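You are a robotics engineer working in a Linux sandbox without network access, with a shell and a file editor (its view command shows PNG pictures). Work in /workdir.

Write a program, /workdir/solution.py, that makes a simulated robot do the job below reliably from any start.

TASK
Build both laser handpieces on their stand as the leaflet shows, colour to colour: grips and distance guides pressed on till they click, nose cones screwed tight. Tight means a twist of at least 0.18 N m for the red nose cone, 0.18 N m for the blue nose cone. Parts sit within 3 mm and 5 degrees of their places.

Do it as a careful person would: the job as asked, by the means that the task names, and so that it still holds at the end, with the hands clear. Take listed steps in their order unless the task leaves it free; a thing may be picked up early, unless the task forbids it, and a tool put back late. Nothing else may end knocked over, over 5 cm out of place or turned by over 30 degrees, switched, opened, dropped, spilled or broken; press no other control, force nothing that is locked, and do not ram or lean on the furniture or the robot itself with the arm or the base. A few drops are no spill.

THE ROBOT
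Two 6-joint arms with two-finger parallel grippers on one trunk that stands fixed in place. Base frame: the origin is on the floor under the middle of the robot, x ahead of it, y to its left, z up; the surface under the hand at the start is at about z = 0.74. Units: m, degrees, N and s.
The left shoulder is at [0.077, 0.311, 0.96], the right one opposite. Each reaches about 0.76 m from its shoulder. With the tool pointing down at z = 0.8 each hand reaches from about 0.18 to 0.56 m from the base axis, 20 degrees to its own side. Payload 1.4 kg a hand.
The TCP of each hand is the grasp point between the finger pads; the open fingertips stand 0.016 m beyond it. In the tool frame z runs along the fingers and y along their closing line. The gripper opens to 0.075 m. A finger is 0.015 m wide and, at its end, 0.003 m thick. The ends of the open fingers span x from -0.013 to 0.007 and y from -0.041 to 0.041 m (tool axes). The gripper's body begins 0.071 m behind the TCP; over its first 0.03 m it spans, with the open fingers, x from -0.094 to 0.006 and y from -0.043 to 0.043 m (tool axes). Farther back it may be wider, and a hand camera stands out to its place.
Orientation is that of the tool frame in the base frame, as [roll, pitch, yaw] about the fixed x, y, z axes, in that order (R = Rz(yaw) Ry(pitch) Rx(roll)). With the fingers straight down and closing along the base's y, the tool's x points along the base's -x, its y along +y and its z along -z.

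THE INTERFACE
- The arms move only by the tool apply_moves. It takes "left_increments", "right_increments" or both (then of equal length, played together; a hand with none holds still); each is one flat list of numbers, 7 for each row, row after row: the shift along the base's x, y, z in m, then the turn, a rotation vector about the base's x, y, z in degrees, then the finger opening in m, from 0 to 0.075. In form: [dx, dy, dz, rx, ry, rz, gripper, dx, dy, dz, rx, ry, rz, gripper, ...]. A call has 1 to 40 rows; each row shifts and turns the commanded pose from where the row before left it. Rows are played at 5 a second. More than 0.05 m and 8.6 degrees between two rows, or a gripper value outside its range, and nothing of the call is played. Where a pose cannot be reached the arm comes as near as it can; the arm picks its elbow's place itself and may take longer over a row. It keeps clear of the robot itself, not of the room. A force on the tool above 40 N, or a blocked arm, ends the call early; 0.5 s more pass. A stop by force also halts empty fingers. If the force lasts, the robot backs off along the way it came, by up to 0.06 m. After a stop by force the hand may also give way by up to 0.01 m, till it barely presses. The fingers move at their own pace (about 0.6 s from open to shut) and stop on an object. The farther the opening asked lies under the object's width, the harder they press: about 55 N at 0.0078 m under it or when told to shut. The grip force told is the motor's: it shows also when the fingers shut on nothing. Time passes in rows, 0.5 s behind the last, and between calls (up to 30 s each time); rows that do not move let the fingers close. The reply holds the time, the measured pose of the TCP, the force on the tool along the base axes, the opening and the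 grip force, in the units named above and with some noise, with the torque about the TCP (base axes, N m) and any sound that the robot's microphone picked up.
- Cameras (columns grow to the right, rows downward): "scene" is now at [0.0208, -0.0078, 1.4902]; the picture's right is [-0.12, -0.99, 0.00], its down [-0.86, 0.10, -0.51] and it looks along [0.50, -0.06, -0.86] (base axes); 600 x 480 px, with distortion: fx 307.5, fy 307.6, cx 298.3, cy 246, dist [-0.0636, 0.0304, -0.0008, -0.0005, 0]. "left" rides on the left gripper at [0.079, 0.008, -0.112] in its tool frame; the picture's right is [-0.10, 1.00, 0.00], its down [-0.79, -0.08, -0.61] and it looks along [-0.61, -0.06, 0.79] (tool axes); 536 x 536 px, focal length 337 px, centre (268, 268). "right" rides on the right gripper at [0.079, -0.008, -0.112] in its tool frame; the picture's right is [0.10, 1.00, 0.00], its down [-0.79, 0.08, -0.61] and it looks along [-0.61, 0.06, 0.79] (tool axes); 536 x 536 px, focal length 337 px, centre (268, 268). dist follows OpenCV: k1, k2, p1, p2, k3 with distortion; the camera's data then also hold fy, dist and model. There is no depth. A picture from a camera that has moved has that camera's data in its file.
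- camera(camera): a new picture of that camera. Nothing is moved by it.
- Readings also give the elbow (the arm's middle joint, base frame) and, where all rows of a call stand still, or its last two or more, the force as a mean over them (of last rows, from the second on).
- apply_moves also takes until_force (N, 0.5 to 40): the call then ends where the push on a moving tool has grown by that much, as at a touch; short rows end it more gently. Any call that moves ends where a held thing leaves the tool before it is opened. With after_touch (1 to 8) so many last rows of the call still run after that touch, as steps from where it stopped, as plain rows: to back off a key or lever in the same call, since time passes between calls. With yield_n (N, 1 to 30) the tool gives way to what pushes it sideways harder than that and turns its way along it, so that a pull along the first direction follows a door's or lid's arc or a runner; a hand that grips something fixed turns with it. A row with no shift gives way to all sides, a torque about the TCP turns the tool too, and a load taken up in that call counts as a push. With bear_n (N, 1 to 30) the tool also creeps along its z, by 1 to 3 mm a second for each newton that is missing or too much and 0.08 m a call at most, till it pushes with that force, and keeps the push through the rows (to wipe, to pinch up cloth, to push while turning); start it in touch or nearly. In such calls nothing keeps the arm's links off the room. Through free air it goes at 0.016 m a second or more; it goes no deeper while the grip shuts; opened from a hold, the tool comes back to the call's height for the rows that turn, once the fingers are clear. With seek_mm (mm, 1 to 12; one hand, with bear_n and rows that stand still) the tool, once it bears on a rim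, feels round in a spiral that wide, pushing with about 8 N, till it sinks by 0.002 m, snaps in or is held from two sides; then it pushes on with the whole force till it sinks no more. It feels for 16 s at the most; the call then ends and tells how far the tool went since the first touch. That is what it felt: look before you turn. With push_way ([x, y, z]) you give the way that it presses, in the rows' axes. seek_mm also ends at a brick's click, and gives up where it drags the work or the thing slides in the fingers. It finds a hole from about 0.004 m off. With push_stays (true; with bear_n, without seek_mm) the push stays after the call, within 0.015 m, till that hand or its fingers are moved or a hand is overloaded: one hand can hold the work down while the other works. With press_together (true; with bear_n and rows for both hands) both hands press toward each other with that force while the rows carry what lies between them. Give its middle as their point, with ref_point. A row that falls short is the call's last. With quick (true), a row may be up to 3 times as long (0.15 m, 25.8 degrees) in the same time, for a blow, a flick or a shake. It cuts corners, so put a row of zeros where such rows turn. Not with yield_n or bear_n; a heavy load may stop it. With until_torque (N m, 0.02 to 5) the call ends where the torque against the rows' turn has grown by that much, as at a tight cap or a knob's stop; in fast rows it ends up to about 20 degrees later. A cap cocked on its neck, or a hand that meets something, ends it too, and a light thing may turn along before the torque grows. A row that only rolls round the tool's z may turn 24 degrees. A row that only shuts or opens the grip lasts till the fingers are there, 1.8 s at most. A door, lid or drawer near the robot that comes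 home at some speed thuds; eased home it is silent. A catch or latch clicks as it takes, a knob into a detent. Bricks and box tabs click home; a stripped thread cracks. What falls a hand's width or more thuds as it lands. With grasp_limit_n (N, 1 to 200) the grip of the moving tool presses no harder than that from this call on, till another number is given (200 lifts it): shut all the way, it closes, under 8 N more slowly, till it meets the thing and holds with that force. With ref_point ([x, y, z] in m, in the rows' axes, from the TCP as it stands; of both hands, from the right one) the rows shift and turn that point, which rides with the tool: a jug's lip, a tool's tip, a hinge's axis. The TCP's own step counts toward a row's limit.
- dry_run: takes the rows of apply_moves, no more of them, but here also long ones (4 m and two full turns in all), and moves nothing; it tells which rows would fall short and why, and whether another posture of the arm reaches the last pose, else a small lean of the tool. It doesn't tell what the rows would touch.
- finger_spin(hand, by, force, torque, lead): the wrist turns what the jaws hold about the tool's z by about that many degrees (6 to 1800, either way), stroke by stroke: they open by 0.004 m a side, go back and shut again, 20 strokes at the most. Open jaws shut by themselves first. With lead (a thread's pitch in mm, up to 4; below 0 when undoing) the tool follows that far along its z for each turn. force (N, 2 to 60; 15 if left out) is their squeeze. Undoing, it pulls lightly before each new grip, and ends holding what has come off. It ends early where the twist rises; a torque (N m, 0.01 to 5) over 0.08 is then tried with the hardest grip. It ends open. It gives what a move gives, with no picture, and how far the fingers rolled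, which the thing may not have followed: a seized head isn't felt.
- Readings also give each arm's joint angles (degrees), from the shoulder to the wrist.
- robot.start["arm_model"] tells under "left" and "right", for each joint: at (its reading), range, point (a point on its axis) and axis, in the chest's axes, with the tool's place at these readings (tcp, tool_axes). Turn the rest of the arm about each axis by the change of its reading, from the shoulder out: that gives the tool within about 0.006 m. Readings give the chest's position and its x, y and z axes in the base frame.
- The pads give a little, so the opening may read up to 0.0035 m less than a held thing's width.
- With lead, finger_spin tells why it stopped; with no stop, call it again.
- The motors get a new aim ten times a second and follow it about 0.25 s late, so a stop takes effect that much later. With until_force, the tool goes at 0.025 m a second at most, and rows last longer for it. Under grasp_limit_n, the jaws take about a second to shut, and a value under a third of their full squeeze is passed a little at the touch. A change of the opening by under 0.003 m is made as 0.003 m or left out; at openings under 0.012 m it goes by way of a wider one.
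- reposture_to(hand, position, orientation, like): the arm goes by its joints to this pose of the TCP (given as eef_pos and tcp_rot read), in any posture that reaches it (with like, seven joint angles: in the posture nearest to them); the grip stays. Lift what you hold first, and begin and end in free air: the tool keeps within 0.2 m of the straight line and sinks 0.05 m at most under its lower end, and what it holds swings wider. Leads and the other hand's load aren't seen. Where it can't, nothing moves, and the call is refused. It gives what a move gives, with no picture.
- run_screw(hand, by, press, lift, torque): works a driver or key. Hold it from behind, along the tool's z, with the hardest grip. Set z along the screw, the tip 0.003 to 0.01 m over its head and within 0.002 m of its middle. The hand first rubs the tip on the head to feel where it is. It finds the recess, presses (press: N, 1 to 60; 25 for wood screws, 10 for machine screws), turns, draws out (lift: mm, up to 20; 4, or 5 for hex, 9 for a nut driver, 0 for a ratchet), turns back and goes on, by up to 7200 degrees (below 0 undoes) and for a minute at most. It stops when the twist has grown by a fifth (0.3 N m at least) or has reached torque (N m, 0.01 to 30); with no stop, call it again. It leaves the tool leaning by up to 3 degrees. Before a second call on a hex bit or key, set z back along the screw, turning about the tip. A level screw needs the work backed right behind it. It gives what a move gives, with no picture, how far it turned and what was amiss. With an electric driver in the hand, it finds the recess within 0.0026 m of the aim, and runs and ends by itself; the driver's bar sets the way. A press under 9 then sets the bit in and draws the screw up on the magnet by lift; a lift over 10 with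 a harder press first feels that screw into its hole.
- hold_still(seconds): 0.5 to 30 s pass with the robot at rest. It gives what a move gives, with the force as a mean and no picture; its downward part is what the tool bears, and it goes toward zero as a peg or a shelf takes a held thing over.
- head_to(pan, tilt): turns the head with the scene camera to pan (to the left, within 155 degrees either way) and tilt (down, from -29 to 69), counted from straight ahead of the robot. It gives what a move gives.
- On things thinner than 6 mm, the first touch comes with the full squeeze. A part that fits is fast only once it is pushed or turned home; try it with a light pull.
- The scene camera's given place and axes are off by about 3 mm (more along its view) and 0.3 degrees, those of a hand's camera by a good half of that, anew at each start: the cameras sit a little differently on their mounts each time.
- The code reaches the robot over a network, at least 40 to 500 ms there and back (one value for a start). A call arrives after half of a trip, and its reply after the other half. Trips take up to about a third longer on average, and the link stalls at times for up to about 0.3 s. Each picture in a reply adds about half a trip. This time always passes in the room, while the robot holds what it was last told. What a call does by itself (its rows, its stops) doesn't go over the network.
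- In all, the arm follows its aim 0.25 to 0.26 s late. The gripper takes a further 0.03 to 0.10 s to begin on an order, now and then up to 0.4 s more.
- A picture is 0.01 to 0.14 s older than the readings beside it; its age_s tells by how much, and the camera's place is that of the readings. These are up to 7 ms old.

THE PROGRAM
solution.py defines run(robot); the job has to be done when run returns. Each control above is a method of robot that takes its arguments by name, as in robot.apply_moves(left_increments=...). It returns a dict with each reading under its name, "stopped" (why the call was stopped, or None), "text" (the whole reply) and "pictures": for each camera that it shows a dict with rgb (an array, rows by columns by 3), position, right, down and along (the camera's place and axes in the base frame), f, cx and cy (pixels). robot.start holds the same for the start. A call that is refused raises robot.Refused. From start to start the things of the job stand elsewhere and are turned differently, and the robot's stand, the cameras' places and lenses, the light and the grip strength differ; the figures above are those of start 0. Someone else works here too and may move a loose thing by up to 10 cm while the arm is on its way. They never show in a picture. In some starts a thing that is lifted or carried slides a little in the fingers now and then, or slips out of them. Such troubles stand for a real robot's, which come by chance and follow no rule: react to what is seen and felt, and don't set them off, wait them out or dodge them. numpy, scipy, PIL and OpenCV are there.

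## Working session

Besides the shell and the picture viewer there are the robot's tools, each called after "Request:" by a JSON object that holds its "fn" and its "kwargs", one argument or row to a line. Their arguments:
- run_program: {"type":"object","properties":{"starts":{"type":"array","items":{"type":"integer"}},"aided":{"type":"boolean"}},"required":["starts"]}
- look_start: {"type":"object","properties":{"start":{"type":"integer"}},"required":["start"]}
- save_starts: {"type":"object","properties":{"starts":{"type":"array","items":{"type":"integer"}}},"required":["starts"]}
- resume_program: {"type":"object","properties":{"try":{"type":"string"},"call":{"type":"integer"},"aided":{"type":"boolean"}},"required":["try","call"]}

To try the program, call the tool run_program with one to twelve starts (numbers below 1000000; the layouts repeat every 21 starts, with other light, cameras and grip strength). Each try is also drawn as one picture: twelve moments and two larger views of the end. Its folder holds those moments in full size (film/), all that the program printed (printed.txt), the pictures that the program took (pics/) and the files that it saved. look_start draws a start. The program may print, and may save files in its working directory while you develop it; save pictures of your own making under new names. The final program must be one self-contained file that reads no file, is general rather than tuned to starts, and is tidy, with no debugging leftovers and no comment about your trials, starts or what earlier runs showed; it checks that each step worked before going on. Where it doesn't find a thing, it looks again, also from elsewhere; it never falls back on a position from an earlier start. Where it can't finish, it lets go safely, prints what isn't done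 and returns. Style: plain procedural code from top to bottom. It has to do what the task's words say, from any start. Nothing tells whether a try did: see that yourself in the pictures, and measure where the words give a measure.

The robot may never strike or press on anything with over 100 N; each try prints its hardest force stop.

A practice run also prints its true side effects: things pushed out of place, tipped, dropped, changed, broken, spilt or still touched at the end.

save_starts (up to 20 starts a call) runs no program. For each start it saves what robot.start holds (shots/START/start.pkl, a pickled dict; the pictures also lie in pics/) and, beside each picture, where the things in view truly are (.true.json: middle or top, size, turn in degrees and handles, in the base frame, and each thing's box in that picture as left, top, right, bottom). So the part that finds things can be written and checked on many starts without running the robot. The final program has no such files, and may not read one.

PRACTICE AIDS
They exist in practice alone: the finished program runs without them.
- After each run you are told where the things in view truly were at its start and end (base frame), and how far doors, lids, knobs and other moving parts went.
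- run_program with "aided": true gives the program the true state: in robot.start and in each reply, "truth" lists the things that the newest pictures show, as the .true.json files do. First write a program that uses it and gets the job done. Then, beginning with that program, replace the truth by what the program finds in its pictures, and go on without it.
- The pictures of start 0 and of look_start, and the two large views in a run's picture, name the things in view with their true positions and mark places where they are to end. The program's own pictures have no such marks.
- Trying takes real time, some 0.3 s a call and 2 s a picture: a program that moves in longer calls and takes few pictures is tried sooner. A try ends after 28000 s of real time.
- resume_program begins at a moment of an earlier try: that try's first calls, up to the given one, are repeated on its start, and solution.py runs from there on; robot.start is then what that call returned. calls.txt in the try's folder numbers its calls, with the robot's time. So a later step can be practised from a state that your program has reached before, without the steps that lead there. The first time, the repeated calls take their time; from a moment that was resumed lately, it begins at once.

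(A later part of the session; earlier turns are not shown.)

```bash
cd /workdir && cat src/e_find.py
```

```text
# ---------------------------------------------------------------- finding the parts

SURVEY = [(0.40, 0.40, 0.98, 5, 5), (0.42, 0.22, 0.96, -10, 10), (0.40, 0.04, 0.97, -35, 15),
          (0.44, 0.04, 0.94, -10, 45), (0.42, 0.12, 0.92, -55, 40), (0.42, 0.28, 0.92, 0, 45),
          (0.42, 0.40, 0.93, -40, 30)]

SEARCH = [(0.26, 0.05), (0.36, 0.2), (0.36, 0.36), (0.32, 0.52), (0.4, 0.05), (0.5, 0.18), (0.5, 0.34), (0.47, 0.52),
          (0.54, 0.04), (0.63, 0.16), (0.64, 0.32), (0.6, 0.48)]


def rest_pose(arm):
    return np.array([0.33, SIDE[arm.hand] * 0.42, 0.98]), tool_axes(0, 30)


def park(job, arm):
    position, axes = rest_pose(arm)
    return np.linalg.norm(tool_pose(arm)[0] - position) < 0.03 or travel(job, arm, position, axes)


def survey(job, arm):
    views, side = [], SIDE[arm.hand]
    for x, y, z, yaw, pitch in SURVEY:
        move(job, arm, np.array([x, side * y, z]), tool_axes(side * yaw, pitch), 0.03)
        views.append(look(job, arm))
    move(job, arm, *rest_pose(arm), 0.03)
    return views


def overview(job, arm, spot, swing=0):
    """Looks down on a spot from well above the parts. Gives a list of that view, empty if it can't."""
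    for pitches, far in itertools.product(((20, 30, 40), (5, -10)), (0.17, 0.23, 0.29)):
        for pitch in pitches:
            axes = tool_axes(heading(spot - arm.points[0]) + swing, pitch)
            position = spot - far * axes[:, 2]
            if motors_for(arm, position, axes, arm.home)[1] > 4 and clearance(job, arm, position, axes, OPEN) > 0.025:
                there = park(job, job.arms[OTHER[arm.hand]]) and travel(job, arm, position, axes)
                return [look(job, arm)] if there else []
    return []


def arms_for(job, spot):
    """The arms that may work at a spot, the nearer one first."""
    return [job.arms[hand] for hand in HANDS[::1 if spot[1] >= 0 else -1] if spot[1] * SIDE[hand] > -0.15]


def middle(part):
    return part.foot + part.kind.hub * MM * part.axis


def summit(part):
    return part.foot[2] + MM * (part.kind.height * max(part.axis[2], 0) + part.kind.radius * np.linalg.norm(part.axis[:2]))


def seat_of(part, base):
    return base.foot + FITS[part.name].seat * MM * UP


def restack(job):
    """Sets the places of the mounted parts from those of the rings."""
    for part in job.parts:
        if part.base is not None:
            part.foot, part.axis = seat_of(part, part.base), UP


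def placed(job, but=None):
    return [part for part in job.parts if part.found and part is not but]


def part_of(job, name, colour):
    return next(part for part in job.parts if part.name == name and part.colour == colour)


def stack_at(job, base):
    return [part for part in placed(job) if np.linalg.norm((part.foot - base.foot)[:2]) < 0.01]


def postures(job, part, way):
    """The floor heights and axes with which a part may rest: "upright", "fallen" in any way, or "leaning" on something."""
    if part.name == "ring" or way == "upright":
        return [(job.table + (0.019 if part.name == "ring" else 0.003), UP)]
    tilts = np.radians([106 if part.name == "cone" else 90] if way == "fallen" else [25, 45, 70, 108, 130, 155])
    axes = [np.sin(tilt) * level(yaw) + np.cos(tilt) * UP for tilt in tilts for yaw in range(0, 360, 20)]
    if way == "leaning":
        return [(job.table + 0.006, axis) for axis in axes]
    axes = [UP] + axes + [-UP] * (part.name in ("focus", "cone", "grip"))
    return list(itertools.product(job.table + np.array([0.003, 0.019]), axes))


def candidates(job, views, part, way):
    """Fits of a part to the views at places that no other part takes, the best first."""
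    kind, others, likely, fits = part.kind, placed(job, part), [], []
    views = views if way == "upright" else [without(view, others) for view in views]
    for floor, axis in postures(job, part, way):
        for score, foot in search(views, kind, part.colour, floor, axis):
            centre = foot + kind.hub * MM * axis
            free = all(np.linalg.norm((centre - middle(other))[:2]) > (0.032 if other.mounted else 0.016) for other in others)
            likely += [(score + 0.3 * (abs(axis[2]) == 1), score, foot, axis)] * bool((free or part.mounted) and score > 0.2)
    for _, score, foot, axis in sorted(likely, key=rating, reverse=True)[:24 if way == "leaning" else 16]:
        ways, axes, tilted = leeway(5, 5), [axis], bool(abs(axis[2]) < 1)
        if tilted:
            ways = leeway(5, 4, 3, 10)
            axes += [turn(np.radians(angle) * UP) @ axis for angle in (-4, 4, -8, 8, 180)]
            axes += [turn(np.radians(angle) * unit(np.cross(UP, axis))) @ axis for angle in (-7, 7) if way == "leaning"]
        fit = best_fit(views, part, [(foot + tinted_height(kind) * (axis - other), other) for other in axes], ways, others)
        if fit.share < 0.6 and score > 0.4:
            fit = best_fit(views, part, [(fit.foot + shift, fit.axis) for shift in box((3, 6), (3, 6), (3, 6))], ways, others)
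        axes = np.array([fit.axis] + [-fit.axis] * tilted)
        fit.score = likeness(views, kind, part.colour, fit.foot + tinted_height(kind) * (fit.axis - axes), axes).max()
        fit.middle = fit.foot + kind.hub * MM * fit.axis
        fits += [fit] * bool(fit.score > (0.1 if fit.axis[2] == 1 else 0.3))
    return sorted(fits, key=merit, reverse=True)


def merit(fit):
    return fit.share ** 2 * (1 + fit.score) * fit.support ** 0.5


def find(job, views, part, ways):
    """Sets a part's place from several views, trying the ways of resting in turn. Tells whether the views show it."""
    fits = []
    for way in ways:
        if all(fit.share < 0.6 for fit in fits):
            fits += [fit for fit in candidates(job, views, part, way) if fit.share > 0.45 and fit.support > 110]
    if fits:
        fit = max(fits, key=merit)
        part.foot, part.axis, part.found = fit.foot, fit.axis, True
        note('find', part.name, part.colour, part.foot * 1000, part.axis, fit.share, fit.support)
    return bool(fits)


def look_for(job, part):
    """Looks for a part where it was last, then all over the table, and at each likely spot from several sides."""
    last = np.r_[middle(part)[:2], job.table + 0.01]
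    grid = [np.array([x, side * y, job.table]) for x, y in SEARCH for side in (1, -1)]
    for spot in [last] + sorted(grid, key=lambda spot: np.linalg.norm(spot - last)):
        fits, likely = candidates(job, overview(job, arms_for(job, spot)[0], spot), part, "fallen"), []
        for place in [fit.middle for fit in fits if fit.share > 0.35] + [spot] * (spot is last):
            likely += [place] * all(np.linalg.norm(place - other) > 0.05 for other in likely)
        for place in likely[:2]:
            views = []
            for arm in arms_for(job, place):
                if len(views) < 3:
                    views += [view for swing in (45, 0, -45) for view in overview(job, arm, place, swing)]
            if find(job, views, part, ("fallen", "leaning")):
                return True
    return False


def check_loose(job, view):
    """Marks the loose parts as lost that the view should show, but doesn't. Tells whether all are there."""
    for part in placed(job):
        points, others = part.foot + MM * np.outer([h for _, h, _ in part.kind.tinted], part.axis), placed(job, part)
        if part.mounted or np.linalg.norm(part.foot - view.eye) > 0.45 or covered(view.eye, points, others).any():
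            continue
        if in_sight(view, project(view, points[:, None] + box((25, 25), (25, 25), (0, 1)))).all():
            score = likeness([view], part.kind, part.colour, part.foot + box((6, 2), (6, 2), (0, 1)), part.axis).max()
            note('   there', part.name, part.colour, score)
            if score < 0.2:
                see_loose(job, view, part)
    return all(part.found for part in job.parts)


def best_fit(views, part, starts, ways, others=()):
    """Fits a part to the views from each (foot, axis) of the starts, and gives the fit that most edges agree with."""
    return max((fit_part(views, part.kind.edges, part.colour, foot, axis, ways, others=others) for foot, axis in starts),
               key=lambda fit: fit.support)


def see_loose(job, view, part):
    """Finds a loose part in one view near where it was. Tells whether it is there."""
    feet = part.foot + box((14, 2), (14, 2), (0, 1))
    scores = likeness([view], part.kind, part.colour, feet, part.axis)
    starts = [(foot, part.axis) for foot in (part.foot, feet[scores >= scores.max() - 0.03].mean(0))]
    fit = best_fit([view], part, starts, leeway(3, 0.5, 0, 3), placed(job, part))
    note('loose', (fit.foot - part.foot) * 1000, fit.share, scores.max())
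    part.found = fit.share > 0.4
    if part.found:
        part.foot, part.axis = fit.foot, fit.axis
    return part.found


def see_stack(job, view, base):
    """Measures where the stack of a mounted part stands for the arm that took the view. Tells whether it shows at all."""
    starts = [(foot, UP) for foot in base.foot + box((3, 3), (3, 3), (0, 1))]
    fit = best_fit([view], base, starts, leeway(3, 0.7), placed(job, base))
    shift = fit.foot - base.foot
    note('stack', base.name, shift * 1000, fit.share, fit.support)
    if fit.share > 0.5 and fit.support > 35 and np.linalg.norm(shift) < 0.009:
        for part in stack_at(job, base):
            part.foot = part.foot + shift * part.mounted
    return fit.share > 0.25


def see_held(arm, view):
    """Measures how the held part lies in the fingers. Tells whether it is seen there."""
    part, axes = arm.held, view.tool_axes
    pad, lever, axis, across = view.tool + axes @ PAD, axes @ (part.own - PAD), axes @ part.own_axis, axes[:, 1]
    frame = np.array([np.cross(across, axis), across, axis])
    turns = frame * np.radians([[0.3], [min(3, part.kind.height / 15)], [0.3]])
    ways = np.r_[np.c_[frame * [[MM], [0.3 * MM], [3 * MM]], np.zeros((3, 3))], np.c_[np.cross(turns, lever), turns]]
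    fit = None
    for slides, angles in ((box((0, 1), (0, 1), (4, 2)), [0]), (box((6, 6), (0, 1), (24, 4)), [0, 10, -10, 22, -22])):
        tilts = [turn(np.radians(angle) * across) for angle in angles]
        found = best_fit([view], part, [(pad + slide + tilt @ lever, tilt @ axis) for slide in slides @ frame for tilt in tilts], ways)
        fit = found if fit is None or found.share > fit.share + 0.12 else fit
        if fit.share > 0.65:
            break
    own, own_axis = axes.T @ (fit.foot - view.tool), axes.T @ fit.axis
    note('held', frame @ axes @ (own - part.own) * 1000, np.degrees(np.cross(part.own_axis, own_axis))[1], fit.share, len(slides))
    if fit.share > 0.42:
        part.own, part.own_axis = own, own_axis
    part.foot, part.axis = view.tool + axes @ part.own, axes @ part.own_axis
    return fit.share > 0.42


def see_gap(job, view, part, base):
    """How far above its seat a part stands on its base. Infinite where it isn't seen there."""
    see_stack(job, view, base)
    seat = seat_of(part, base)
    fit = best_fit([view], part, [(seat + h * MM * UP, UP) for h in range(0, 13, 3)], leeway(0.5, 3), placed(job, part))
    note('gap', (fit.foot - seat) * 1000, fit.share, tru(job, part))
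    return fit.foot[2] - seat[2] if fit.share > 0.4 else np.inf


def check_seat(job, arm, part, base):
    """The gap under a part that has been let go, as seen from where the hand stands or else from other sides."""
    gap = see_gap(job, look(job, arm), part, base)
    for swing in (25, -25):
        if gap == np.inf:
            gap = min([gap] + [see_gap(job, view, part, base) for view in overview(job, arm, seat_of(part, base), swing)])
    return gap
```

```bash
cd /workdir && cat src/f_work.py
```

```text
# ---------------------------------------------------------------- handling a part

# The leaflet's steps: what the part goes on; above that one's foot, the heights of rim and seat; the gap over the seat
# at which the part is in; and how high above its own foot it is best held, and may be held (mm).
FITS = {"grip": Record(base="ring", rim=26, seat=7.5, gap=10, hold=55, holds=(25, 82), clicks=True),
        "focus": Record(base="grip", rim=97, seat=85.3, gap=4, hold=21.5, holds=(16, 29), clicks=False),
        "cone": Record(base="grip", rim=97, seat=85, gap=9, hold=17, holds=(3, 26), clicks=False),
        "tip": Record(base="cone", rim=52, seat=46, gap=3, hold=15.5, holds=(11.5, 20), clicks=False),
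        "guide": Record(base="cone", rim=52, seat=40, gap=7, hold=18, holds=(5, 28), clicks=True)}


def wide(part, spare):
    """The opening that leaves `spare` metres on either side of a part."""
    return min(OPEN, 2 * (part.kind.girth * MM + spare))


def fallen(part):
    return part.axis[2] < 0.97


def plan(job, part, base):
    """The arm, the tool axes with which to take a part, and the heading and pitch with which to mount it. None if none."""
    height, options = FITS[part.name].hold * MM * UP, []
    for arm, pitch in itertools.product(arms_for(job, part.foot), range(15, 58, 5)):
        take = grasps(job, arm, part.foot + height, wide(part, 0.013), pitch, stack_at(job, part))[0]
        put = grasps(job, arm, seat_of(part, base) + height, wide(part, 0.008), pitch, stack_at(job, base))[0]
        options.append((take[0] + put[0] + pitch / 15, arm, tool_axes(take[1], pitch), put[1], pitch))
    best = min(options, key=rating)
    note('plan', best[0], best[1].hand, heading(-best[2][:, 0]), *best[3:])
    return best[1:] if best[0] < 18 else None


def has_part(arm):
    """Whether the fingers stand as wide as their part."""
    return -0.0035 < arm.width - 2 * arm.held.kind.radius * MM < 0.002


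def holds(arm):
    """Whether the fingers have their part at a spot by which it can be mounted."""
    part, (low, high) = arm.held, FITS[arm.held.name].holds
    height = (PAD - part.own) @ part.own_axis
    return has_part(arm) and low < height / MM < high and np.linalg.norm(PAD - part.own - height * part.own_axis) < 0.009


def grab(job, arm, part):
    """Shuts the fingers on a part and lifts it a little. They let a fallen one be if they have a tray's rim with it."""
    (position, axes), opening = tool_pose(arm), arm.grip
    endwise = abs(axes[:, 1] @ part.axis) > 0.7
    set_grip(job, arm, 0.0)
    if fallen(part) and arm.width > ((part.kind.height if endwise else 2 * part.kind.radius) - 0.3) * MM:
        note('too wide', arm.width * 1000)
        part.higher += 0.004
        set_grip(job, arm, opening)
        back_off(job, arm, part)
        return False
    centred = [1, endwise, 1]
    part.own, part.own_axis = axes.T @ (part.foot - position) * centred, unit(axes.T @ part.axis * centred)
    arm.held = part
    if not (move(job, arm, position + 0.025 * UP, axes) and arm.width > 0.008):
        return False
    part.higher, part.tried = 0.0, []
    return True


def grip_point(part, axes, opening):
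    """Where the fingers take a part: an upright one at its usual height, a fallen one near its middle, above the floor."""
    if not fallen(part):
        return part.foot + FITS[part.name].hold * MM * UP
    point = part.foot + (max(part.kind.hub, 11) + part.along) * MM * part.axis
    lowest = part.foot[2] - underside(part.kind, part.axis) + 0.0105 + abs(axes[2, 1]) * opening / 2
    return np.r_[point[:2], max(point[2], lowest) + part.higher]


def pick(job, arm, part, axes, opening):
    """Closes in on a loose part, looking at it twice, and takes it. Tells whether the fingers hold something."""
    if not park(job, job.arms[OTHER[arm.hand]]):
        return False
    arm.grip, point = opening, grip_point(part, axes, opening)
    for go, lift in ((travel, max(0.035, summit(part) + 0.018 - point[2])), (move, 0.01)):
        if not (go(job, arm, point + lift * UP - axes @ PAD, axes) and see_loose(job, look(job, arm), part)):
            return False
        point = grip_point(part, axes, opening)
    for _ in range(3):
        for lift in (0.006, 0.0025):
            nudge(job, arm, PAD, point + lift * UP, axes)
        if settle(job, arm, PAD, point, axes, 1.2 * MM):
            break
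        move(job, arm, point + 0.012 * UP - axes @ PAD, axes)
    note('grasp', off_goal(arm, PAD, point) * 1000)
    return grab(job, arm, part)


def let_go(job, arm):
    """Opens the fingers and raises them clear of the part."""
    part, arm.held = arm.held, None
    position, axes = tool_pose(arm)
    part.foot, part.axis = position + axes @ part.own, axes @ part.own_axis
    set_grip(job, arm, wide(part, 0.009))
    back_off(job, arm, part)


def back_off(job, arm, part):
    position, axes = tool_pose(arm)
    rise = max(summit(part) + 0.022 - (position + axes @ PAD)[2], 0.03)
    move(job, arm, position + rise * (UP - 0.3 * level(heading(-axes[:, 0]))), axes)


def upright(arm, yaw, pitch):
    """Tool axes near the given ones at which the held part stands upright."""
    axes = tool_axes(yaw, pitch)
    return turn(np.cross(axes @ arm.held.own_axis, UP)) @ axes


def press(job, arm, force, q=None):
    """Presses straight down with a force, from where the motors stand or from the motor angles q."""
    q = arm.q if q is None else q
    send(job, arm, [q + lead_for(arm, q, -force * UP)], 0.012, rest=2)
    state(job, arm, arm.held.own, getattr(job, 'top', UP), 'press%d' % force)


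def press_home(job, arm, base, top, axes):
    """Presses the part that has entered onto its seat, harder and harder if it has to click. Tells whether it is there."""
    part, fit, force = arm.held, FITS[arm.held.name], 5
    job.top = top
    press(job, arm, force, motors_for(arm, top + off_goal(arm, part.own, top)[2] * UP - axes @ part.own, axes)[0])
    for harder in (8, 11, 14, 17, 20, 23, 26, 29, 20, 30, 20, 32):
        if fit.clicks and not job.clicks and has_part(arm):
            force = harder
            press(job, arm, force)
    for lighter in [*range(force - 9, 1, -9), 1]:
        press(job, arm, lighter)
    if fit.clicks:
        return job.clicks > 0
    part.foot = top + off_goal(arm, part.own, top)
    felt, seen = part.foot[2] - seat_of(part, base)[2], see_gap(job, look(job, arm), part, base)
    return (seen if seen < np.inf else felt + MM) < fit.gap * MM


def lower(job, arm, top, axes):
    """Lowers the held part in small steps onto the point `top`, till it enters or stays on the rim."""
    own, stalled = arm.held.own, 0
    off = off_goal(arm, own, top)
    for _ in range(16):
        aligned = np.linalg.norm(off[:2]) < 0.7 * MM + 0.15 * max(off[2], 0)
        height = off[2] - 3.5 * MM if aligned else max(off[2] - 2 * MM, min(off[2], 2 * MM))
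        nudge(job, arm, own, top + height * UP, axes, 0.4)
        before, off = off, off_goal(arm, own, top)
        state(job, arm, own, top, 'down')
        stalled = stalled + 1 if off[2] < 1.5 * MM and before[2] - off[2] < 0.7 * MM else 0
        if off[2] < -1.5 * MM or stalled == 2 or not holds(arm):
            return


def feel_in(job, arm, top, depth, yaw):
    """Leans on the held part, then also rubs it about, till it has sunk by `depth`."""
    for down, rub in ((1.8, 0), (1.8, 0), (0, 1.0), (0, 1.5), (1.8, 2.0), (0, 2.0)):
        if off_goal(arm, arm.held.own, top)[2] < -depth or not holds(arm):
            return
        command = arm.command + lead_for(arm, arm.q, -down * UP)
        ways = [(0, 1), (1, 0), (0, -1), (-1, 0), (0, 1), (0, -1)] * (rub > 0)
        pushes = [rub * (4 * out * level(yaw) + 1.3 * left * level(yaw + 90)) for out, left in ways]
        send(job, arm, [command + lead_for(arm, arm.q, push) for push in pushes] + [command], 0.005, rest=1)
        state(job, arm, arm.held.own, top, 'feel%.1f' % rub)


def insert(job, arm, base, yaw, pitch):
    """Brings the held part over its base and works it in. Tells whether it is in, and has clicked if it should."""
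    part, fit = arm.held, FITS[arm.held.name]
    axes = upright(arm, yaw, pitch)
    if not travel(job, arm, base.foot + (fit.rim + 28) * MM * UP - axes @ part.own, axes):
        return False
    job.clicks = 0
    for radial in (0.0, 0.0, -1.2, 1.2, -2.4, 2.4):
        for _ in range(2):
            top = base.foot + fit.rim * MM * UP
            nudge(job, arm, part.own, top + np.clip(off_goal(arm, part.own, top)[2] - 0.006, 0.008, 0.022) * UP, axes, 0.5)
        view = look(job, arm)
        if not (see_held(arm, view) and holds(arm)):
            return False
        if not see_stack(job, view, base):
            for colour in COLOURS:
                part_of(job, "ring", colour).found = False
            return False
        axes, top = upright(arm, yaw, pitch), base.foot + fit.rim * MM * UP + radial * MM * level(yaw)
        depth = (fit.rim - fit.seat - fit.gap + 1) * MM
        lower(job, arm, top, axes)
        feel_in(job, arm, top, depth, yaw)
        if not holds(arm):
            return fit.clicks and job.clicks > 0
        if off_goal(arm, part.own, top)[2] < -depth + 1.5 * MM:
            if press_home(job, arm, base, top, axes):
                return True
        press(job, arm, 0)
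        move(job, arm, top + 0.02 * UP - axes @ part.own, axes, 0.005)
    return False


# ---------------------------------------------------------------- screwing

def strokes(job, point, skip):
    """The arm, the pitch and the headings, in clockwise order, of the longest stroke that can be made round a point."""
    options = []
    for arm, pitch in itertools.product(job.arms.values(), range(15, 56, 5)):
        run, near = [], np.linalg.norm(tool_pose(arm)[0] - point) < 0.15
        for yaw in heading(point - arm.points[0]) + np.arange(66, -67, -6):
            axes = tool_axes(yaw, pitch)
            position = point - axes @ PAD
            free = motors_for(arm, position, axes, arm.home)[1] > 5 and clearance(job, arm, position, axes, 0.056, skip) > 0.014
            run = run + [yaw] if free else []
            options.append((len(run) - pitch / 6 + 3 * near, arm, pitch, run))
    return max(options, key=rating)[1:]


def swing(job, arm, point, poses, **options):
    """Turns the hand round the point between its fingertips."""
    way = [arm.q]
    for axes in poses:
        way.append(motors_for(arm, point - axes @ PAD, axes, way[-1])[0])
    return follow(job, arm, way[1:], **options)


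def screw(job, cone, base):
    """Turns the cone down its thread, stroke by stroke, till a new stroke meets the full twist at once."""
    arm, pitch, yaws = strokes(job, base.foot + 0.096 * UP, stack_at(job, base))
    poses, turned, stops = [tool_axes(yaw, pitch) for yaw in yaws], 0.0, 0
    note('strokes', arm.hand, pitch, yaws[0], yaws[-1], tru(job, cone), tru(job, base))
    arm.grip, axes = 0.06, poses[len(poses) // 2]
    if not (park(job, job.arms[OTHER[arm.hand]]) and travel(job, arm, base.foot + 0.16 * UP - axes @ PAD, axes)):
        return False
    see_stack(job, look(job, arm), base)
    move(job, arm, base.foot + 0.102 * UP - axes @ PAD, axes)
    see_stack(job, look(job, arm), base)
    for _ in range(60):
        point = base.foot + (101 - min(turned / 180, 6)) * MM * UP
        swing(job, arm, point, [axes for _, axes in between(point, tool_pose(arm)[1], point, poses[0], 1)])
        settle(job, arm, PAD, point, poses[0], 2 * MM)
        set_grip(job, arm, 0.0)
        start, gripped = tool_pose(arm)[1], abs(arm.width - 2 * cone.kind.radius * MM) < 0.004
        swing(job, arm, point, poses[1:], force=3, until_torque=0.45 if stops else 0.36)
        angle = -np.degrees(turn_of(tool_pose(arm)[1] @ start.T))[2]
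        turned, stops = turned + angle, (stops + 1) * bool(job.reply["stopped"] and gripped)
        note('stroke', stops, angle, turned, job.reply[arm.hand + "_ft_torque"][2], arm.width * 1000, tru(job, cone), tru(job, base))
        set_grip(job, arm, 0.054)
        tight = angle < 8 and stops >= (2 if turned > 900 else 5)
        if tight or turned > 1800:
            break
    back_off(job, arm, cone)
    return tight and check_seat(job, arm, cone, base) < 3 * MM


# ---------------------------------------------------------------- after a mishap

def free_spots(job, arm):
    """Spots of the table near the arm, where its wrist can tilt both ways, with a cost for lying near trays or stand."""
    taken = np.array(job.taken + [middle(other) for other in placed(job, arm.held)])[:, :2]
    spots = [np.r_[(arm.points[0] + far * level(-SIDE[arm.hand] * yaw))[:2], job.table]
             for far in (0.37, 0.34, 0.4) for yaw in (49, 43, 55, 37, 31, 61)]
    return [((max(0.14 - np.linalg.norm(taken - spot[:2], axis=1).min(), 0) / 0.005) ** 2, spot) for spot in spots
            if spot[0] > 0.28]


def steady(kind):
    """The tilt (degrees) from which a part settles upright when it is let go."""
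    return min(0.7 * np.degrees(np.arctan2(kind.radius, kind.hub)), 30)


def free_room(job, arm, position, axes, opening, skip=()):
    """How far hand and wrist keep from things in a pose and just above it. Below zero where the arm can't take it."""
    (q, room), (_, room_above) = (motors_for(arm, position + lift * UP, axes, arm.home) for lift in (0, 0.04))
    if min(room, room_above) < 3:
        return -1.0
    tops = np.array([np.r_[middle(part)[:2], summit(part)] for part in placed(job, arm.held)])
    wrist = np.linalg.norm(forward(arm, q)[3][3:, None] - tops, axis=2).min() - 0.07
    return min(wrist, clearance(job, arm, position, axes, opening, skip))


def resting_pose(job, arm):
    """The tool pose that sets the held part on a free spot: upright if the hand can turn it so, else on its side."""
    part, options = arm.held, []
    for (cost, spot), pitch in itertools.product(free_spots(job, arm), range(-36, 71, 2)):
        axes = tool_axes(heading(spot - arm.points[0]), pitch)
        axis = axes @ part.own_axis
        position = spot + underside(part.kind, axis) * UP - axes @ part.own
        position[2] += max(job.table + 0.008 - (position + axes @ PAD)[2], 0)
        tilt = np.degrees(np.arccos(np.clip(axis[2], -1, 1)))
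        options.append((cost + (tilt if tilt < steady(part.kind) else 45 + abs(tilt - 90)), position, axes))
    for _, position, axes in sorted(options, key=rating):
        if free_room(job, arm, position, axes, wide(part, 0.009)) > 0:
            return position, axes
    return tool_pose(arm)


def put_down(job, arm):
    """Sets the held part on a free spot of the table. If it slips out on the way, it counts as lying under the hand."""
    part, (position, axes) = arm.held, tool_pose(arm)
    move(job, arm, position + 0.03 * UP, axes)
    if arm.width > 0.008:
        see_held(arm, look(job, arm))
        position, axes = resting_pose(job, arm)
        note('put down', position * 1000, axes @ part.own_axis)
        if travel(job, arm, position + 0.04 * UP, axes) and move(job, arm, position + 0.004 * UP, axes, 0.005):
            press(job, arm, 4)
            press(job, arm, 2)
    let_go(job, arm)
    part.found, part.foot[2] = False, job.table + underside(part.kind, part.axis)


def place_on(part, base, gap):
    """Notes that a part stands so far above its seat, or that it is lost."""
    part.found = gap < np.inf
    if part.found:
        part.foot, part.axis = seat_of(part, base) + gap * UP, UP


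def rid(job, arm, base):
    """Frees the hand of the part that it holds. One that it has lost may have dropped onto its base."""
    part = arm.held
    set_grip(job, arm, 0.0)
    if arm.width > 0.008:
        put_down(job, arm)
        return
    note('lost it')
    position, axes = tool_pose(arm)
    arm.held, part.found, part.foot, part.axis = None, False, np.r_[position[:2], job.table], UP
    move(job, arm, position + 0.04 * UP, axes)
    set_grip(job, arm, OPEN)
    place_on(part, base, see_gap(job, look(job, arm), part, base))


def plan_moving(job, part):
    """The arm and the tool axes with which to take a part that lies badly, so as to stand it on a free spot. None if none.

    A lens that the fingers have missed may lie against something, and is then taken by its ends."""
    opening, options, best = wide(part, 0.008), [], (30, None, None, 0)
    alongs = (0, 18, -18) if part.name == "grip" else (0,)
    line = np.cross(UP, part.axis) if part.name in ("focus", "tip") and len(part.tried) % 2 else part.axis
    for arm, pitch, off, roll in itertools.product(arms_for(job, part.foot), range(-28, 57, 7), (0, 20, -20),
                                                   (0, 12, -12, 24, -24)):
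        for way in [part.foot - arm.points[0]] if abs(part.axis[2]) > 0.97 else [line, -line]:
            yaw = heading(way) + off
            axes = turn(np.radians(roll) * level(yaw)) @ tool_axes(yaw, pitch)
            own_axis = axes.T @ part.axis
            beyond = max(abs(np.degrees(np.arctan2(-own_axis[0], -own_axis[2])) - 16) - 44, 0)
            turning = 3 * (beyond > steady(part.kind)) + beyond / 40 if line is part.axis else abs(pitch) / 20
            tried = sum(hand == arm.hand and np.linalg.norm(turn_of(axes @ other.T)) < 0.3 for hand, other in part.tried)
            cost = turning + abs(off) / 12 + abs(roll) / 8 + 4 * tried + 30 * part.higher * abs(pitch)
            options += [(cost + abs(along) / 12, arm, axes, along) for along in alongs]
    for cost, arm, axes, along in sorted(options, key=rating):
        if cost < best[0]:
            part.along = along
            gap = free_room(job, arm, grip_point(part, axes, opening) - axes @ PAD, axes, opening, [part])
            best = min(best, (cost + (max(0, 0.012 - gap) / 0.003) ** 2, arm, axes, along), key=rating)
    note('righting', best[0])
    _, arm, axes, part.along = best
    if arm is None:
        return None
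    part.tried.append((arm.hand, axes))
    return arm, axes


# ---------------------------------------------------------------- the job

def find_lost(job):
    """Looks for all parts whose places aren't known. Tells whether it found them."""
    for part in job.parts:
        if not (part.found or look_for(job, part)):
            print("The %s %s can't be found." % (part.colour, part.kind.title))
            return False
    restack(job)
    return True


def mount(job, part, base):
    """Puts one part on its base, trying anew after a mishap. Tells whether it sits there, fastened."""
    note('=====', part.name, part.colour)
    job.tag = part.name
    for _ in range(16):
        if not find_lost(job):
            return False
        how = (None if fallen(part) else plan(job, part, base)) or plan_moving(job, part)
        if how is None:
            return False
        arm, axes, *put = how
        if not all(check_loose(job, view) for view in overview(job, arm, part.foot)):
            continue
        taken = pick(job, arm, part, axes, wide(part, 0.013 if put else 0.008)) and see_held(arm, look(job, arm))
        if not (put and taken and holds(arm) and insert(job, arm, base, *put)):
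            if arm.held is not None:
                rid(job, arm, base)
            continue
        let_go(job, arm)
        gap = 0.0 if FITS[part.name].clicks else check_seat(job, arm, part, base)
        place_on(part, base, gap)
        if gap < (10 if part.name == "cone" else 2.5) * MM:
            part.foot, part.base, part.mounted = seat_of(part, base), base, True
            return part.name != "cone" or screw(job, part, base) or screw(job, part, base)
    return False


def make_job(robot):
    job = Record(robot=robot, arms={hand: make_arm(robot.start, hand) for hand in HANDS}, table=0.74, taken=[], clicks=0)
    job.parts = [Record(name=name, kind=kind, colour="gold" if name == "tip" else colour, found=False,
                        foot=np.array([0.5, 0.0, job.table]), axis=UP, mounted=name == "ring", base=None,
                        along=0, higher=0.0, tried=[])
                 for name, kind in KINDS.items() for colour in COLOURS]
    return job


def get_to_know(job):
    """Surveys the table with both hand cameras, calibrates the arms on these views and finds the parts in them."""
    views = [view for arm in job.arms.values() for view in survey(job, arm)]
    calibrate(job.arms, views)
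    job.taken = [part.foot for part in job.parts if find(job, views, part, ["upright"])]
    floors = [part.foot[2] for part in placed(job) if not part.mounted]
    if floors:
        job.table = np.median(floors) - 0.004


def build(job, steps):
    """Works through the leaflet, and strikes what is done from the steps. Of a pair, the one farther from its arm is first."""
    for name, fit in FITS.items():
        if not find_lost(job):
            return
        pair = [part for part in job.parts if part.name == name]
        shoulder = job.arms[HANDS[int(pair[0].foot[1] + pair[1].foot[1] < 0)]].points[0]
        for colour in sorted(COLOURS, key=lambda colour: -np.linalg.norm(part_of(job, "ring", colour).foot - shoulder)):
            part = next(part for part in pair if part.colour in (colour, "gold") and not part.mounted)
            if not mount(job, part, part_of(job, fit.base, colour)):
                return
            steps.remove((name, colour))


def run(robot):
    job, steps = make_job(robot), list(itertools.product(FITS, COLOURS))
    try:
        get_to_know(job)
        build(job, steps)
    except robot.Refused as refusal:
        print("The robot refused a move:", refusal)
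    for arm in job.arms.values():
        if arm.held is not None:
            put_down(job, arm)
        park(job, arm)
    for name, colour in steps:
        print("Not done: the %s of the %s handpiece." % (KINDS[name].title, colour))
    if not steps:
        print("Both handpieces are built.")
```

```bash
cd /workdir && rm -rf /tmp/src_v36 && cp -r src /tmp/src_v36 && ls && ls tries 2>/dev/null | tail -20; cat dev/build.py dev/full.py dev/lib.py dev/drop.py; cat /tmp/ed.py /tmp/sum.py
```

```text
dev
pics
runs
shots
solution.py
src
start0
import sys,glob,base64,zlib
ck=base64.b64encode(zlib.compress(open(sys.argv[2],'rb').read())).decode() if len(sys.argv)>2 else ''
s=''.join(open(f).read() for f in sorted(glob.glob('/workdir/src/[a-y]_*.py')))+f'\nCK={ck!r}\n'+open('/workdir/dev/exp.py').read()+open(sys.argv[1]).read()
open('/workdir/solution.py','w').write(s);compile(s,'s','exec')
_run,_mount,_make=run,mount,make_job
JOB=[]
def make_job(robot):
    JOB.append(_make(robot));return JOB[0]
def mount(job,part,base):
    save(job,'before_'+part.name+base.colour);return _mount(job,part,base)
def run(robot):
    try: _run(Spy(robot))
    finally:
        dump(JOB[0]);print(' '*2500)
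import pickle,time,sys,glob,json
exec(''.join(open(f).read() for f in sorted(glob.glob('/workdir/src/[a-y]_*.py'))))
def note(*a): print(*a)
np.set_printoptions(precision=2,suppress=True,linewidth=220)
if 'hand_mask' not in globals():
  def hand_mask(view):
    m=np.zeros(view.rgb.shape[:2],np.uint8)
    pts=np.array([(25,385),(180,220),(192,230),(192,420),(275,420),(275,375),(368,372),(352,205),(536,360),(536,536),(90,536)])
    if view.hand=='right': pts[:,0]=536-pts[:,0]
    a=np.array([(0,420),(25,385),(180,222),(192,230),(192,420),(275,420),(275,375),(372,372),(352,205),(536,360),(536,536),(0,536)])
    if view.hand=='right': a[:,0]=536-a[:,0]
    cv2.fillPoly(m,[a],1); return m>0
def rect(view,foot,rmax=24,h0=-6,h1=60,k=10,axis=UP):
    w=unit(np.cross(axis,view.eye-foot))
    r,h=np.meshgrid(np.arange(-rmax,rmax,1/k),np.arange(h1,h0,-1/k))
    px=project(view,foot+MM*(r[...,None]*w+h[...,None]*axis)).astype(np.float32)
    im=cv2.remap(view.rgb,px,None,cv2.INTER_CUBIC)
    im=np.uint8(255*(im/255.)**0.7)[...,::-1].copy()
    for x in range(-20,21,5):
        for y in range(0,h1,5): cv2.circle(im,(int((x+rmax)*k),int((h1-y)*k)),2 if x%10==0 and y%10==0 else 1,(0,255,0),-1)
    for y in range(0,h1,10): cv2.putText(im,str(y),(0,int((h1-y)*k)),0,0.4,(0,255,255))
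    return im
def overlay(view,edges,colour,foot,axis=UP,size=130,k=3,mid=0.02):
    c=project(view,foot+mid*axis)
    M=np.array([[-k,0,k*(c[0]+size/2)],[0,-k,k*(c[1]+size/2)]])
    im=cv2.warpAffine(view.rgb[...,::-1],M,(size*k,size*k),flags=cv2.INTER_CUBIC)
    im=np.uint8(255*(im/255.)**0.8)
    pts,n,off,cl=edge_offsets(view,edges,colour,foot,axis,2.0)
    for p,nn,o,w in zip(project(view,pts),n,off,cl):
        q=M@np.r_[p,1];cv2.circle(im,tuple((q*16).round().astype(int)),16,(0,255,0) if w>0.4 and abs(o)<1 else (255,0,255),-1,cv2.LINE_AA,4)
    return im
def sheet(ims,name='/tmp/m.png',c=4):
    h=max(i.shape[0] for i in ims);w=max(i.shape[1] for i in ims)
    ims=[np.pad(i,((0,h-i.shape[0]),(0,w-i.shape[1]),(0,0))) for i in ims]
    c=min(c,len(ims))
    while len(ims)%c: ims.append(ims[0]*0)
    cv2.imwrite(name,np.vstack([np.hstack(ims[i:i+c]) for i in range(0,len(ims),c)]))
NAMES={'grip':'%s handpiece grip','cone':'%s nose cone','focus':'%s focus lens','guide':'%s distance guide'}
def true_feet(T):
    out={}
    for k,n in NAMES.items():
        for c in('red','blue'):
            if n%c in T: t=T[n%c];out[k,c]=np.r_[t['centre'][:2],t['foot_top_z'][0]]
    for n in('tip lens','tip lens2'):
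        if n in T: out[n,'gold']=np.r_[T[n]['centre'][:2],T[n]['foot_top_z'][0]]
    t=T['handpiece stand']
    for c,k in(('blue',1),('red',-1)): out['ring',c]=np.r_[t['centre'][:2],0.758]+k*0.058*level(t['yaw'])
    return out
def load(s):
    D=pickle.load(open(f'/workdir/dev/cal/c{s}.pkl','rb'))
    for v in D['views']: prepare(v)
    return D
_run,_mount,_make=run,mount,make_job
JOB=[]
def make_job(robot):
    JOB.append(_make(robot));return JOB[0]
def mount(job,part,base):
    save(job,'before_'+part.name+base.colour);return _mount(job,part,base)
def run(robot):
    try: _run(Spy(robot))
    finally:
        dump(JOB[0]);print(' '*2500)
_insert=insert
DONE=set()
def insert(job,arm,base,yaw,pitch):
    part=arm.held;rng=np.random.default_rng(int(abs(part.foot[0])*1e6))
    if id(part) not in DONE:
        DONE.add(id(part))
        if rng.random()<0.55:
            axes=upright(arm,yaw,pitch);way=route(job,arm,base.foot+(FITS[part.name].rim+28)*MM*UP-axes@part.own,axes)
            follow(job,arm,way[:max(1,int(len(way)*rng.random()*0.8))])
            note('DROP',tool_pose(arm)[0]*1000);set_grip(job,arm,arm.width+0.008);send(job,arm,[arm.command],rest=5);return False
    return _insert(job,arm,base,yaw,pitch)
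_find=find
def find(job,views,part,anyhow):
    ok=_find(job,views,part,anyhow)
    if len(anyhow)>1: note('   true',ok,[(t['centre'],t['yaw'],t['tilt']) for n,t in job.robot.T.items() if part.kind.title in n and (part.colour in n or part.name=='tip')])
    return ok
def sub(p,*pairs):
    s=open(p).read()
    for a,b in pairs:
        assert s.count(a)==1,(p,a,s.count(a));s=s.replace(a,b)
    open(p,'w').write(s)
def redef(p,name,new):
    """replaces the top-level def `name`"""
    import re
    s=open(p).read();m=re.search(r'^def %s\(.*?(?=\n\n\n|\n*\Z)'%name,s,re.S|re.M);assert m,name
    open(p,'w').write(s[:m.start()]+new.strip('\n')+s[m.end():])
import sys,glob,re
for d in sorted(glob.glob(f'/workdir/runs/{sys.argv[1]}_start*')):
    L=open(d+'/printed.txt').read().split('\n');out=[];cur=''
    for l in L:
        l=re.sub(' +',' ',l).strip()
        if l.startswith('====='): cur=l[6:];n=0
        if l.startswith('plan'):
            n+=1
            if n>1: out.append(f'{cur}: replan{n}')
        if l.startswith(('DROP','too wide','true','put down','Not done','Both','The ','Trace','righting')) or (l.startswith('find') and cur): out.append(f'{cur}: {l[:90]}')
        if l.startswith('#') and 'torque grew' not in l and 'stops so far' not in l and not l.endswith('heard: snap'): out.append(f'{cur}: {l[:110]}')
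    print(d[-12:]);print('   '+'\n   '.join(out[:int(sys.argv[2]) if len(sys.argv)>2 else 14]))
```

```bash
cd /workdir && cat dev/exp.py; grep -h '^gap' runs/031_start*/printed.txt runs/030_start*/printed.txt | python3 -c "
import sys,re
import numpy as np
R=[]
for l in sys.stdin:
    n=[float(x) for x in re.findall(r'-?\d+\.?\d*(?:e-?\d+)?',l)]
    R.append(n[:4])
R=np.array(R);print(len(R));print(np.sort(R[:,2])[:15],np.sort(R[:,3])[:25])"; grep -h '^stack' runs/031_start*/printed.txt | awk '{print $2}' | sort | uniq -c; sed -n 1,140p runs/031_start120/printed.txt | cut -c1-150 | grep -v '^ *down\|there' | head -80
```

```text
import pickle,time,base64,zlib,copy
np.set_printoptions(precision=2,suppress=True,linewidth=220)
class Spy:
    def __init__(s,robot,n=0): s.r=robot;s.n=n;s.start=robot.start;s.Refused=robot.Refused;s.T={}
    def __getattr__(s,k):
        f=getattr(s.r,k)
        def g(**o):
            r=f(**o);s.n+=1
            for t in r.get('truth',[]): s.T[t['name']+(str(int(t['centre'][2]>0.8)) if t['name']=='tip lens' else '')]=t
            ex=[x for x in r['text'].split('\n') if not x.startswith(('left_','right_','time','chest','head','left joints','right joints','truth','stops so far'))] if k!='camera' else []
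            if ex: print('   #%d'%s.n,' | '.join(ex)[:300])
            return r
        return g
PICS=[]
_look=look
def look(job,arm):
    v=_look(job,arm);w=copy.copy(v);w.soft=w.tint=w.hidden=None;w.call=job.robot.n;w.tag=getattr(job,'tag','');w.held=copy.copy(arm.held);w.parts=[(p.name,p.colour,p.foot) for p in job.parts];w.T=copy.deepcopy(job.robot.T);PICS.append(w);return v
def save(job,name):
    r=job.robot;job.robot=None;rep=job.reply;job.reply={k:v for k,v in rep.items() if k not in('pictures','truth')}
    pickle.dump((r.n,job),open(f'ck_{name}.pkl','wb'));job.robot=r;print('checkpoint',name,r.n)
def dump(job): pickle.dump(dict(pics=PICS,arms=job.arms),open('log.pkl','wb'))
def begin(robot):
    if CK:
        n,job=pickle.loads(zlib.decompress(base64.b64decode(CK)));job.robot=Spy(robot,n)
        for p in job.parts: p.kind=KINDS[p.name]
        return job
    job=make_job(Spy(robot))
    views=[v for h in HANDS for v in survey(job,job.arms[h])]
    calibrate(job.arms,views)
    for p in job.parts: find(job,views,p)
    job.taken=[p.foot for p in placed(job)]
    job.table=np.median([p.foot[2] for p in placed(job) if not p.mounted])-0.004;note('table',job.table*1000)
    for w,v in zip(PICS,views): w.eye,w.axes,w.tool,w.tool_axes=v.eye,v.axes,v.tool,v.tool_axes
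    save(job,'found')
    return job
def state(job,a,own=None,goal=None,tag=''):
    p,r=tool_pose(a);rep=job.reply;h=a.hand;F=tool_axes(heading(p-a.points[0]),0)@np.diag([-1,1,-1])
    e='' if own is None else F.T@(p+r@own-goal)*1000
    tilt='' if a.held is None else np.degrees(F.T@(r@a.held.own_axis))[:2].round(1)
    print(' ',tag,'e',e,'t',tilt,'F',(F.T@rep[h+'_contact_force']).round(1),'w %.1f'%(a.width*1000))
def note(*a): print(*['%.2f'%x if isinstance(x,(float,np.floating)) else x for x in a])
def tru(job,p):
    n={'grip':'%s handpiece grip','cone':'%s nose cone','focus':'%s focus lens','guide':'%s distance guide'}
    t=job.robot.T.get('tip lens1' if p.name=='tip' else n[p.name]%p.colour)
    return t and (t['centre'][:2],t['yaw'],t['tilt'],t['foot_top_z'])
178
[-0.5  -0.44 -0.41 -0.39 -0.32 -0.3  -0.3  -0.29 -0.25 -0.23 -0.22 -0.15
 -0.15 -0.12 -0.12] [0.54 0.56 0.6  0.61 0.61 0.69 0.69 0.69 0.71 0.71 0.73 0.73 0.74 0.74
 0.75 0.75 0.75 0.76 0.76 0.76 0.77 0.77 0.78 0.79 0.79]
     97 cone
    216 grip
     25 ring
find ring red [ 557.62 -143.4   759.8 ] [0. 0. 1.] 0.80 1231.53
find ring blue [517.15 -34.93 759.82] [0. 0. 1.] 0.77 1023.70
find grip red [562.9  131.47 743.84] [0. 0. 1.] 0.89 2100.48
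find grip blue [563.31 221.46 743.79] [0. 0. 1.] 0.88 1386.63
find cone red [482.96 221.98 744.97] [0. 0. 1.] 0.81 723.86
find cone blue [482.71 131.91 744.97] [0. 0. 1.] 0.81 1117.03
find focus red [ 481.46 -316.78  745.6 ] [0. 0. 1.] 0.94 796.47
find focus blue [ 489.09 -406.05  745.48] [0. 0. 1.] 0.90 665.48
find tip gold [ 532.08 -382.35  744.96] [0. 0. 1.] 0.96 426.78
find tip gold [ 527.8  -332.72  744.98] [0. 0. 1.] 0.93 466.68
find guide red [ 579.54 -411.37  744.27] [0. 0. 1.] 0.94 579.93
find guide blue [ 569.65 -296.12  744.53] [0. 0. 1.] 0.92 512.15
checkpoint before_gripred 30
===== grip red
plan 3.76 left -18.53 -41.70 55
route 0.05
route 0.03
loose [ 0.43  0.05 -0.02] 0.88 0.77
loose [ 1.16 -0.32  0.57] 0.71 0.76
grasp [-0.55  0.17  0.16]
held [ 0.32  0.   -0.73] 0.79 0.68 5
route 0.03
held [ 0.01 -0.11 -0.03] 0.19 0.73 5
stack ring [ 0.97 -0.41  1.66] 0.75 81.03
  feel0.0 e [-0.02 -0.28 -3.03] t [ 0.1 -1.2] F [-1.   0.7  0.7] w 33.8
  feel0.0 e [ -0.13   0.27 -12.5 ] t [ 0.2 -1.4] F [-2.4 -0.1  1.9] w 33.8
  press5 e [ -0.09  -0.35 -17.83] t [-0.3 -0.5] F [ 3.4 -0.7  1. ] w 33.8
  press8 e [ -0.06  -0.18 -21.39] t [-0.7 -0.5] F [-2.5 -0.2  9.5] w 33.8
  press11 e [ -0.55  -0.17 -22.64] t [-1.5 -0.5] F [-2.5  0.1 14. ] w 33.8
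  press14 e [  0.21  -0.16 -23.89] t [-2.4 -0.5] F [-3.3 -0.2 16.6] w 33.8
  press17 e [  0.61  -0.26 -25.98] t [-3.3 -0.5] F [-3.7  0.2 18.3] w 33.8
   #59 heard: snap
  press20 e [  4.93  -0.54 -29.22] t [-5.1 -0.1] F [-6.2  0.1 20.5] w 33.8
  press11 e [ 10.25  -0.91 -23.4 ] t [-7.4  0.1] F [-8.2  0.3 11.8] w 33.8
  press2 e [ 12.4   -0.39 -19.24] t [-8.3  0.1] F [-1.1 -0.1  3.5] w 33.8
  press1 e [ 12.82  -0.46 -18.23] t [-8.5  0.1] F [ 2.3 -0.1  2.9] w 33.8
checkpoint before_gripblue 64
===== grip blue
plan 2.00 left -8.87 -36.23 30
route 0.02
route 0.03
loose [0.71 0.51 0.29] 0.77 0.77
loose [ 0.47 -0.39  0.11] 0.73 0.77
grasp [-1.01  0.22 -1.99]
held [0.42 0.11 0.59] -0.01 0.80 5
route 0.02
held [ 0.3   0.04 -0.33] 0.11 0.76 5
stack ring [ 0.77 -0.46  0.95] 0.81 67.65
  feel0.0 e [ 0.37  0.08 -8.67] t [-0.2 -0.7] F [1.7 1.  0. ] w 33.7
  feel0.0 e [ -0.35   0.64 -17.12] t [ 0.4 -0.9] F [-2.5  0.7 -0.3] w 33.7
  press5 e [  0.67   0.13 -19.07] t [ 0.1 -0.6] F [ 3.1 -0.2  6.1] w 33.7
  press8 e [  0.21   0.15 -20.09] t [ 0.  -0.6] F [-3.6  0.1  9. ] w 33.7
  press11 e [ -0.37   0.46 -21.06] t [ 0.1 -0.6] F [ 1.2 -0.3 12.5] w 33.7
   #99 heard: snap
  press14 e [ -0.52  -0.09 -22.78] t [ 0.1 -0.4] F [-2.4 -1.  15. ] w 33.7
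  press5 e [  0.52  -0.   -20.4 ] t [-0.1 -0.3] F [-2.4 -0.6  6.4] w 33.7
  press1 e [  1.4   -0.01 -19.46] t [-0.3 -0.3] F [-0.5  0.3  1.9] w 33.7
checkpoint before_focusblue 103
===== focus blue
plan 2.03 right -13.88 30.02 30
route 0.03
route 0.12
route 0.05
loose [ 1.2  -0.85 -0.24] 0.92 0.77
loose [ 0.05 -0.33 -0.32] 0.79 0.77
grasp [-0.04 -0.64 -0.33]
held [0.68 0.17 0.35] 1.76 0.93 5
route 0.02
held [ 0.34  0.1  -0.17] -0.04 0.93 5
stack grip [ 0.09  0.66 -0.51] 0.86 188.55
  feel0.0 e [ 0.24  0.03 -6.06] t [0.2 1. ] F [ 0.8 -0.2  1.2] w 20.0
  feel0.0 e [  0.32  -0.33 -11.72] t [0.3 1.2] F [0.3 0.5 2.3] w 20.0
  press5 e [  0.43  -0.49 -12.52] t [0.1 0.6] F [ 1.9 -0.7  6.8] w 20.0
  press1 e [  1.01  -0.48 -11.51] t [-0.   0.6] F [-2.9  1.6  2.2] w 20.0
stack grip [ 0.08  0.12 -0.39] 0.87 194.60
gap [ 0.27 -0.33  0.82] 0.87 ([0.516, -0.034], -43.0, 1, [0.852, 0.879])
stack grip [0.38 0.42 0.49] 0.86 193.49
gap [ 0.53 -0.36  0.93] 0.88 ([0.516, -0.034], -43.0, 0, [0.852, 0.878])
checkpoint before_focusred 138
===== focus red
```

```bash
cd /workdir && python3 /tmp/sum.py 036 40 | cut -c1-140 | sed -n '1,200p' | awk '/start13[57]/{p=1} /start1(29|3[0-46])/{p=0} p' | head -90
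```

```text
036_start135
   grip red: DROP [413.66 -14.77 870.12]
   grip red: find grip red [399.36 2.55 759.53] [-0.64 0.77 0.01] 0.87 587.34
   grip red: true True [([0.378, 0.039, 0.758], -141.0, 90)]
   grip red: righting 0.04
   grip red: put down [320.35 -1.19 796.96] [0.06 0.06 1. ]
   grip red: find grip red [318.59 -2.98 741.19] [0. 0. 1.] 0.77 518.19
   grip red: true True [([0.328, -0.003, 0.788], 152.0, 0)]
   grip red: replan2
   grip blue: DROP [493.75 239.59 828.79]
   grip blue: put down [300.43 23.08 803.13] [-0. -0.01 1. ]
   grip blue: find grip blue [305.16 17.6 742.52] [0. 0. 1.] 0.77 518.42
   grip blue: true True [([0.315, 0.017, 0.788], -135.0, 0)]
   grip blue: replan2
   focus red: DROP [ 418.17 -216.91 817.91]
   focus red: find focus red [ 472.56 -287.89 754.6 ] [-0.85 -0.53 -0. ] 0.68 277.76
   focus red: true True [([0.469, -0.296, 0.755], 121.0, 90)]
   focus red: righting 10.78
   focus red: put down [293.05 -32.9 758.3 ] [0.01 0.01 1. ]
   focus red: find focus red [290.5 -36.28 742.39] [0. 0. 1.] 0.93 394.10
   focus red: true True [([0.3, -0.036, 0.753], 161.0, 0)]
   focus red: replan2
   cone red: find cone blue [417.24 0.69 767.64] [-0.65 0.71 -0.26] 0.81 370.90
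   cone red: true True [([0.41, 0.018, 0.758], -135.0, 105)]
   cone red: replan2
   cone blue: righting 0.43
   cone blue: find cone blue [424.04 7.33 768.25] [-0.72 0.64 -0.27] 0.78 356.39
   cone blue: true True [([0.415, 0.023, 0.759], -135.0, 106)]
   cone blue: righting 0.54
   cone blue: put down [284.24 42.52 771.04] [-0.23 0.25 0.94]
   cone blue: true False [([0.294, 0.039, 0.766], -135.0, 0)]
   cone blue: true False [([0.294, 0.039, 0.766], -135.0, 0)]
   cone blue: find cone blue [283.57 39.67 742.45] [0. 0. 1.] 0.53 243.80
   cone blue: true True [([0.294, 0.039, 0.766], -135.0, 0)]
   cone blue: find cone blue [283.62 39.86 742.45] [0. 0. 1.] 0.52 236.72
   cone blue: true True [([0.294, 0.039, 0.766], -135.0, 0)]
   cone blue: replan2
   cone blue: true False [([0.294, 0.039, 0.766], -135.0, 0)]
   cone blue: true False [([0.294, 0.039, 0.766], -135.0, 0)]
   cone blue: find cone blue [283.76 39.65 741.92] [0. 0. 1.] 0.51 234.86
   cone blue: true True [([0.294, 0.039, 0.766], -135.0, 0)]
036_start137
```

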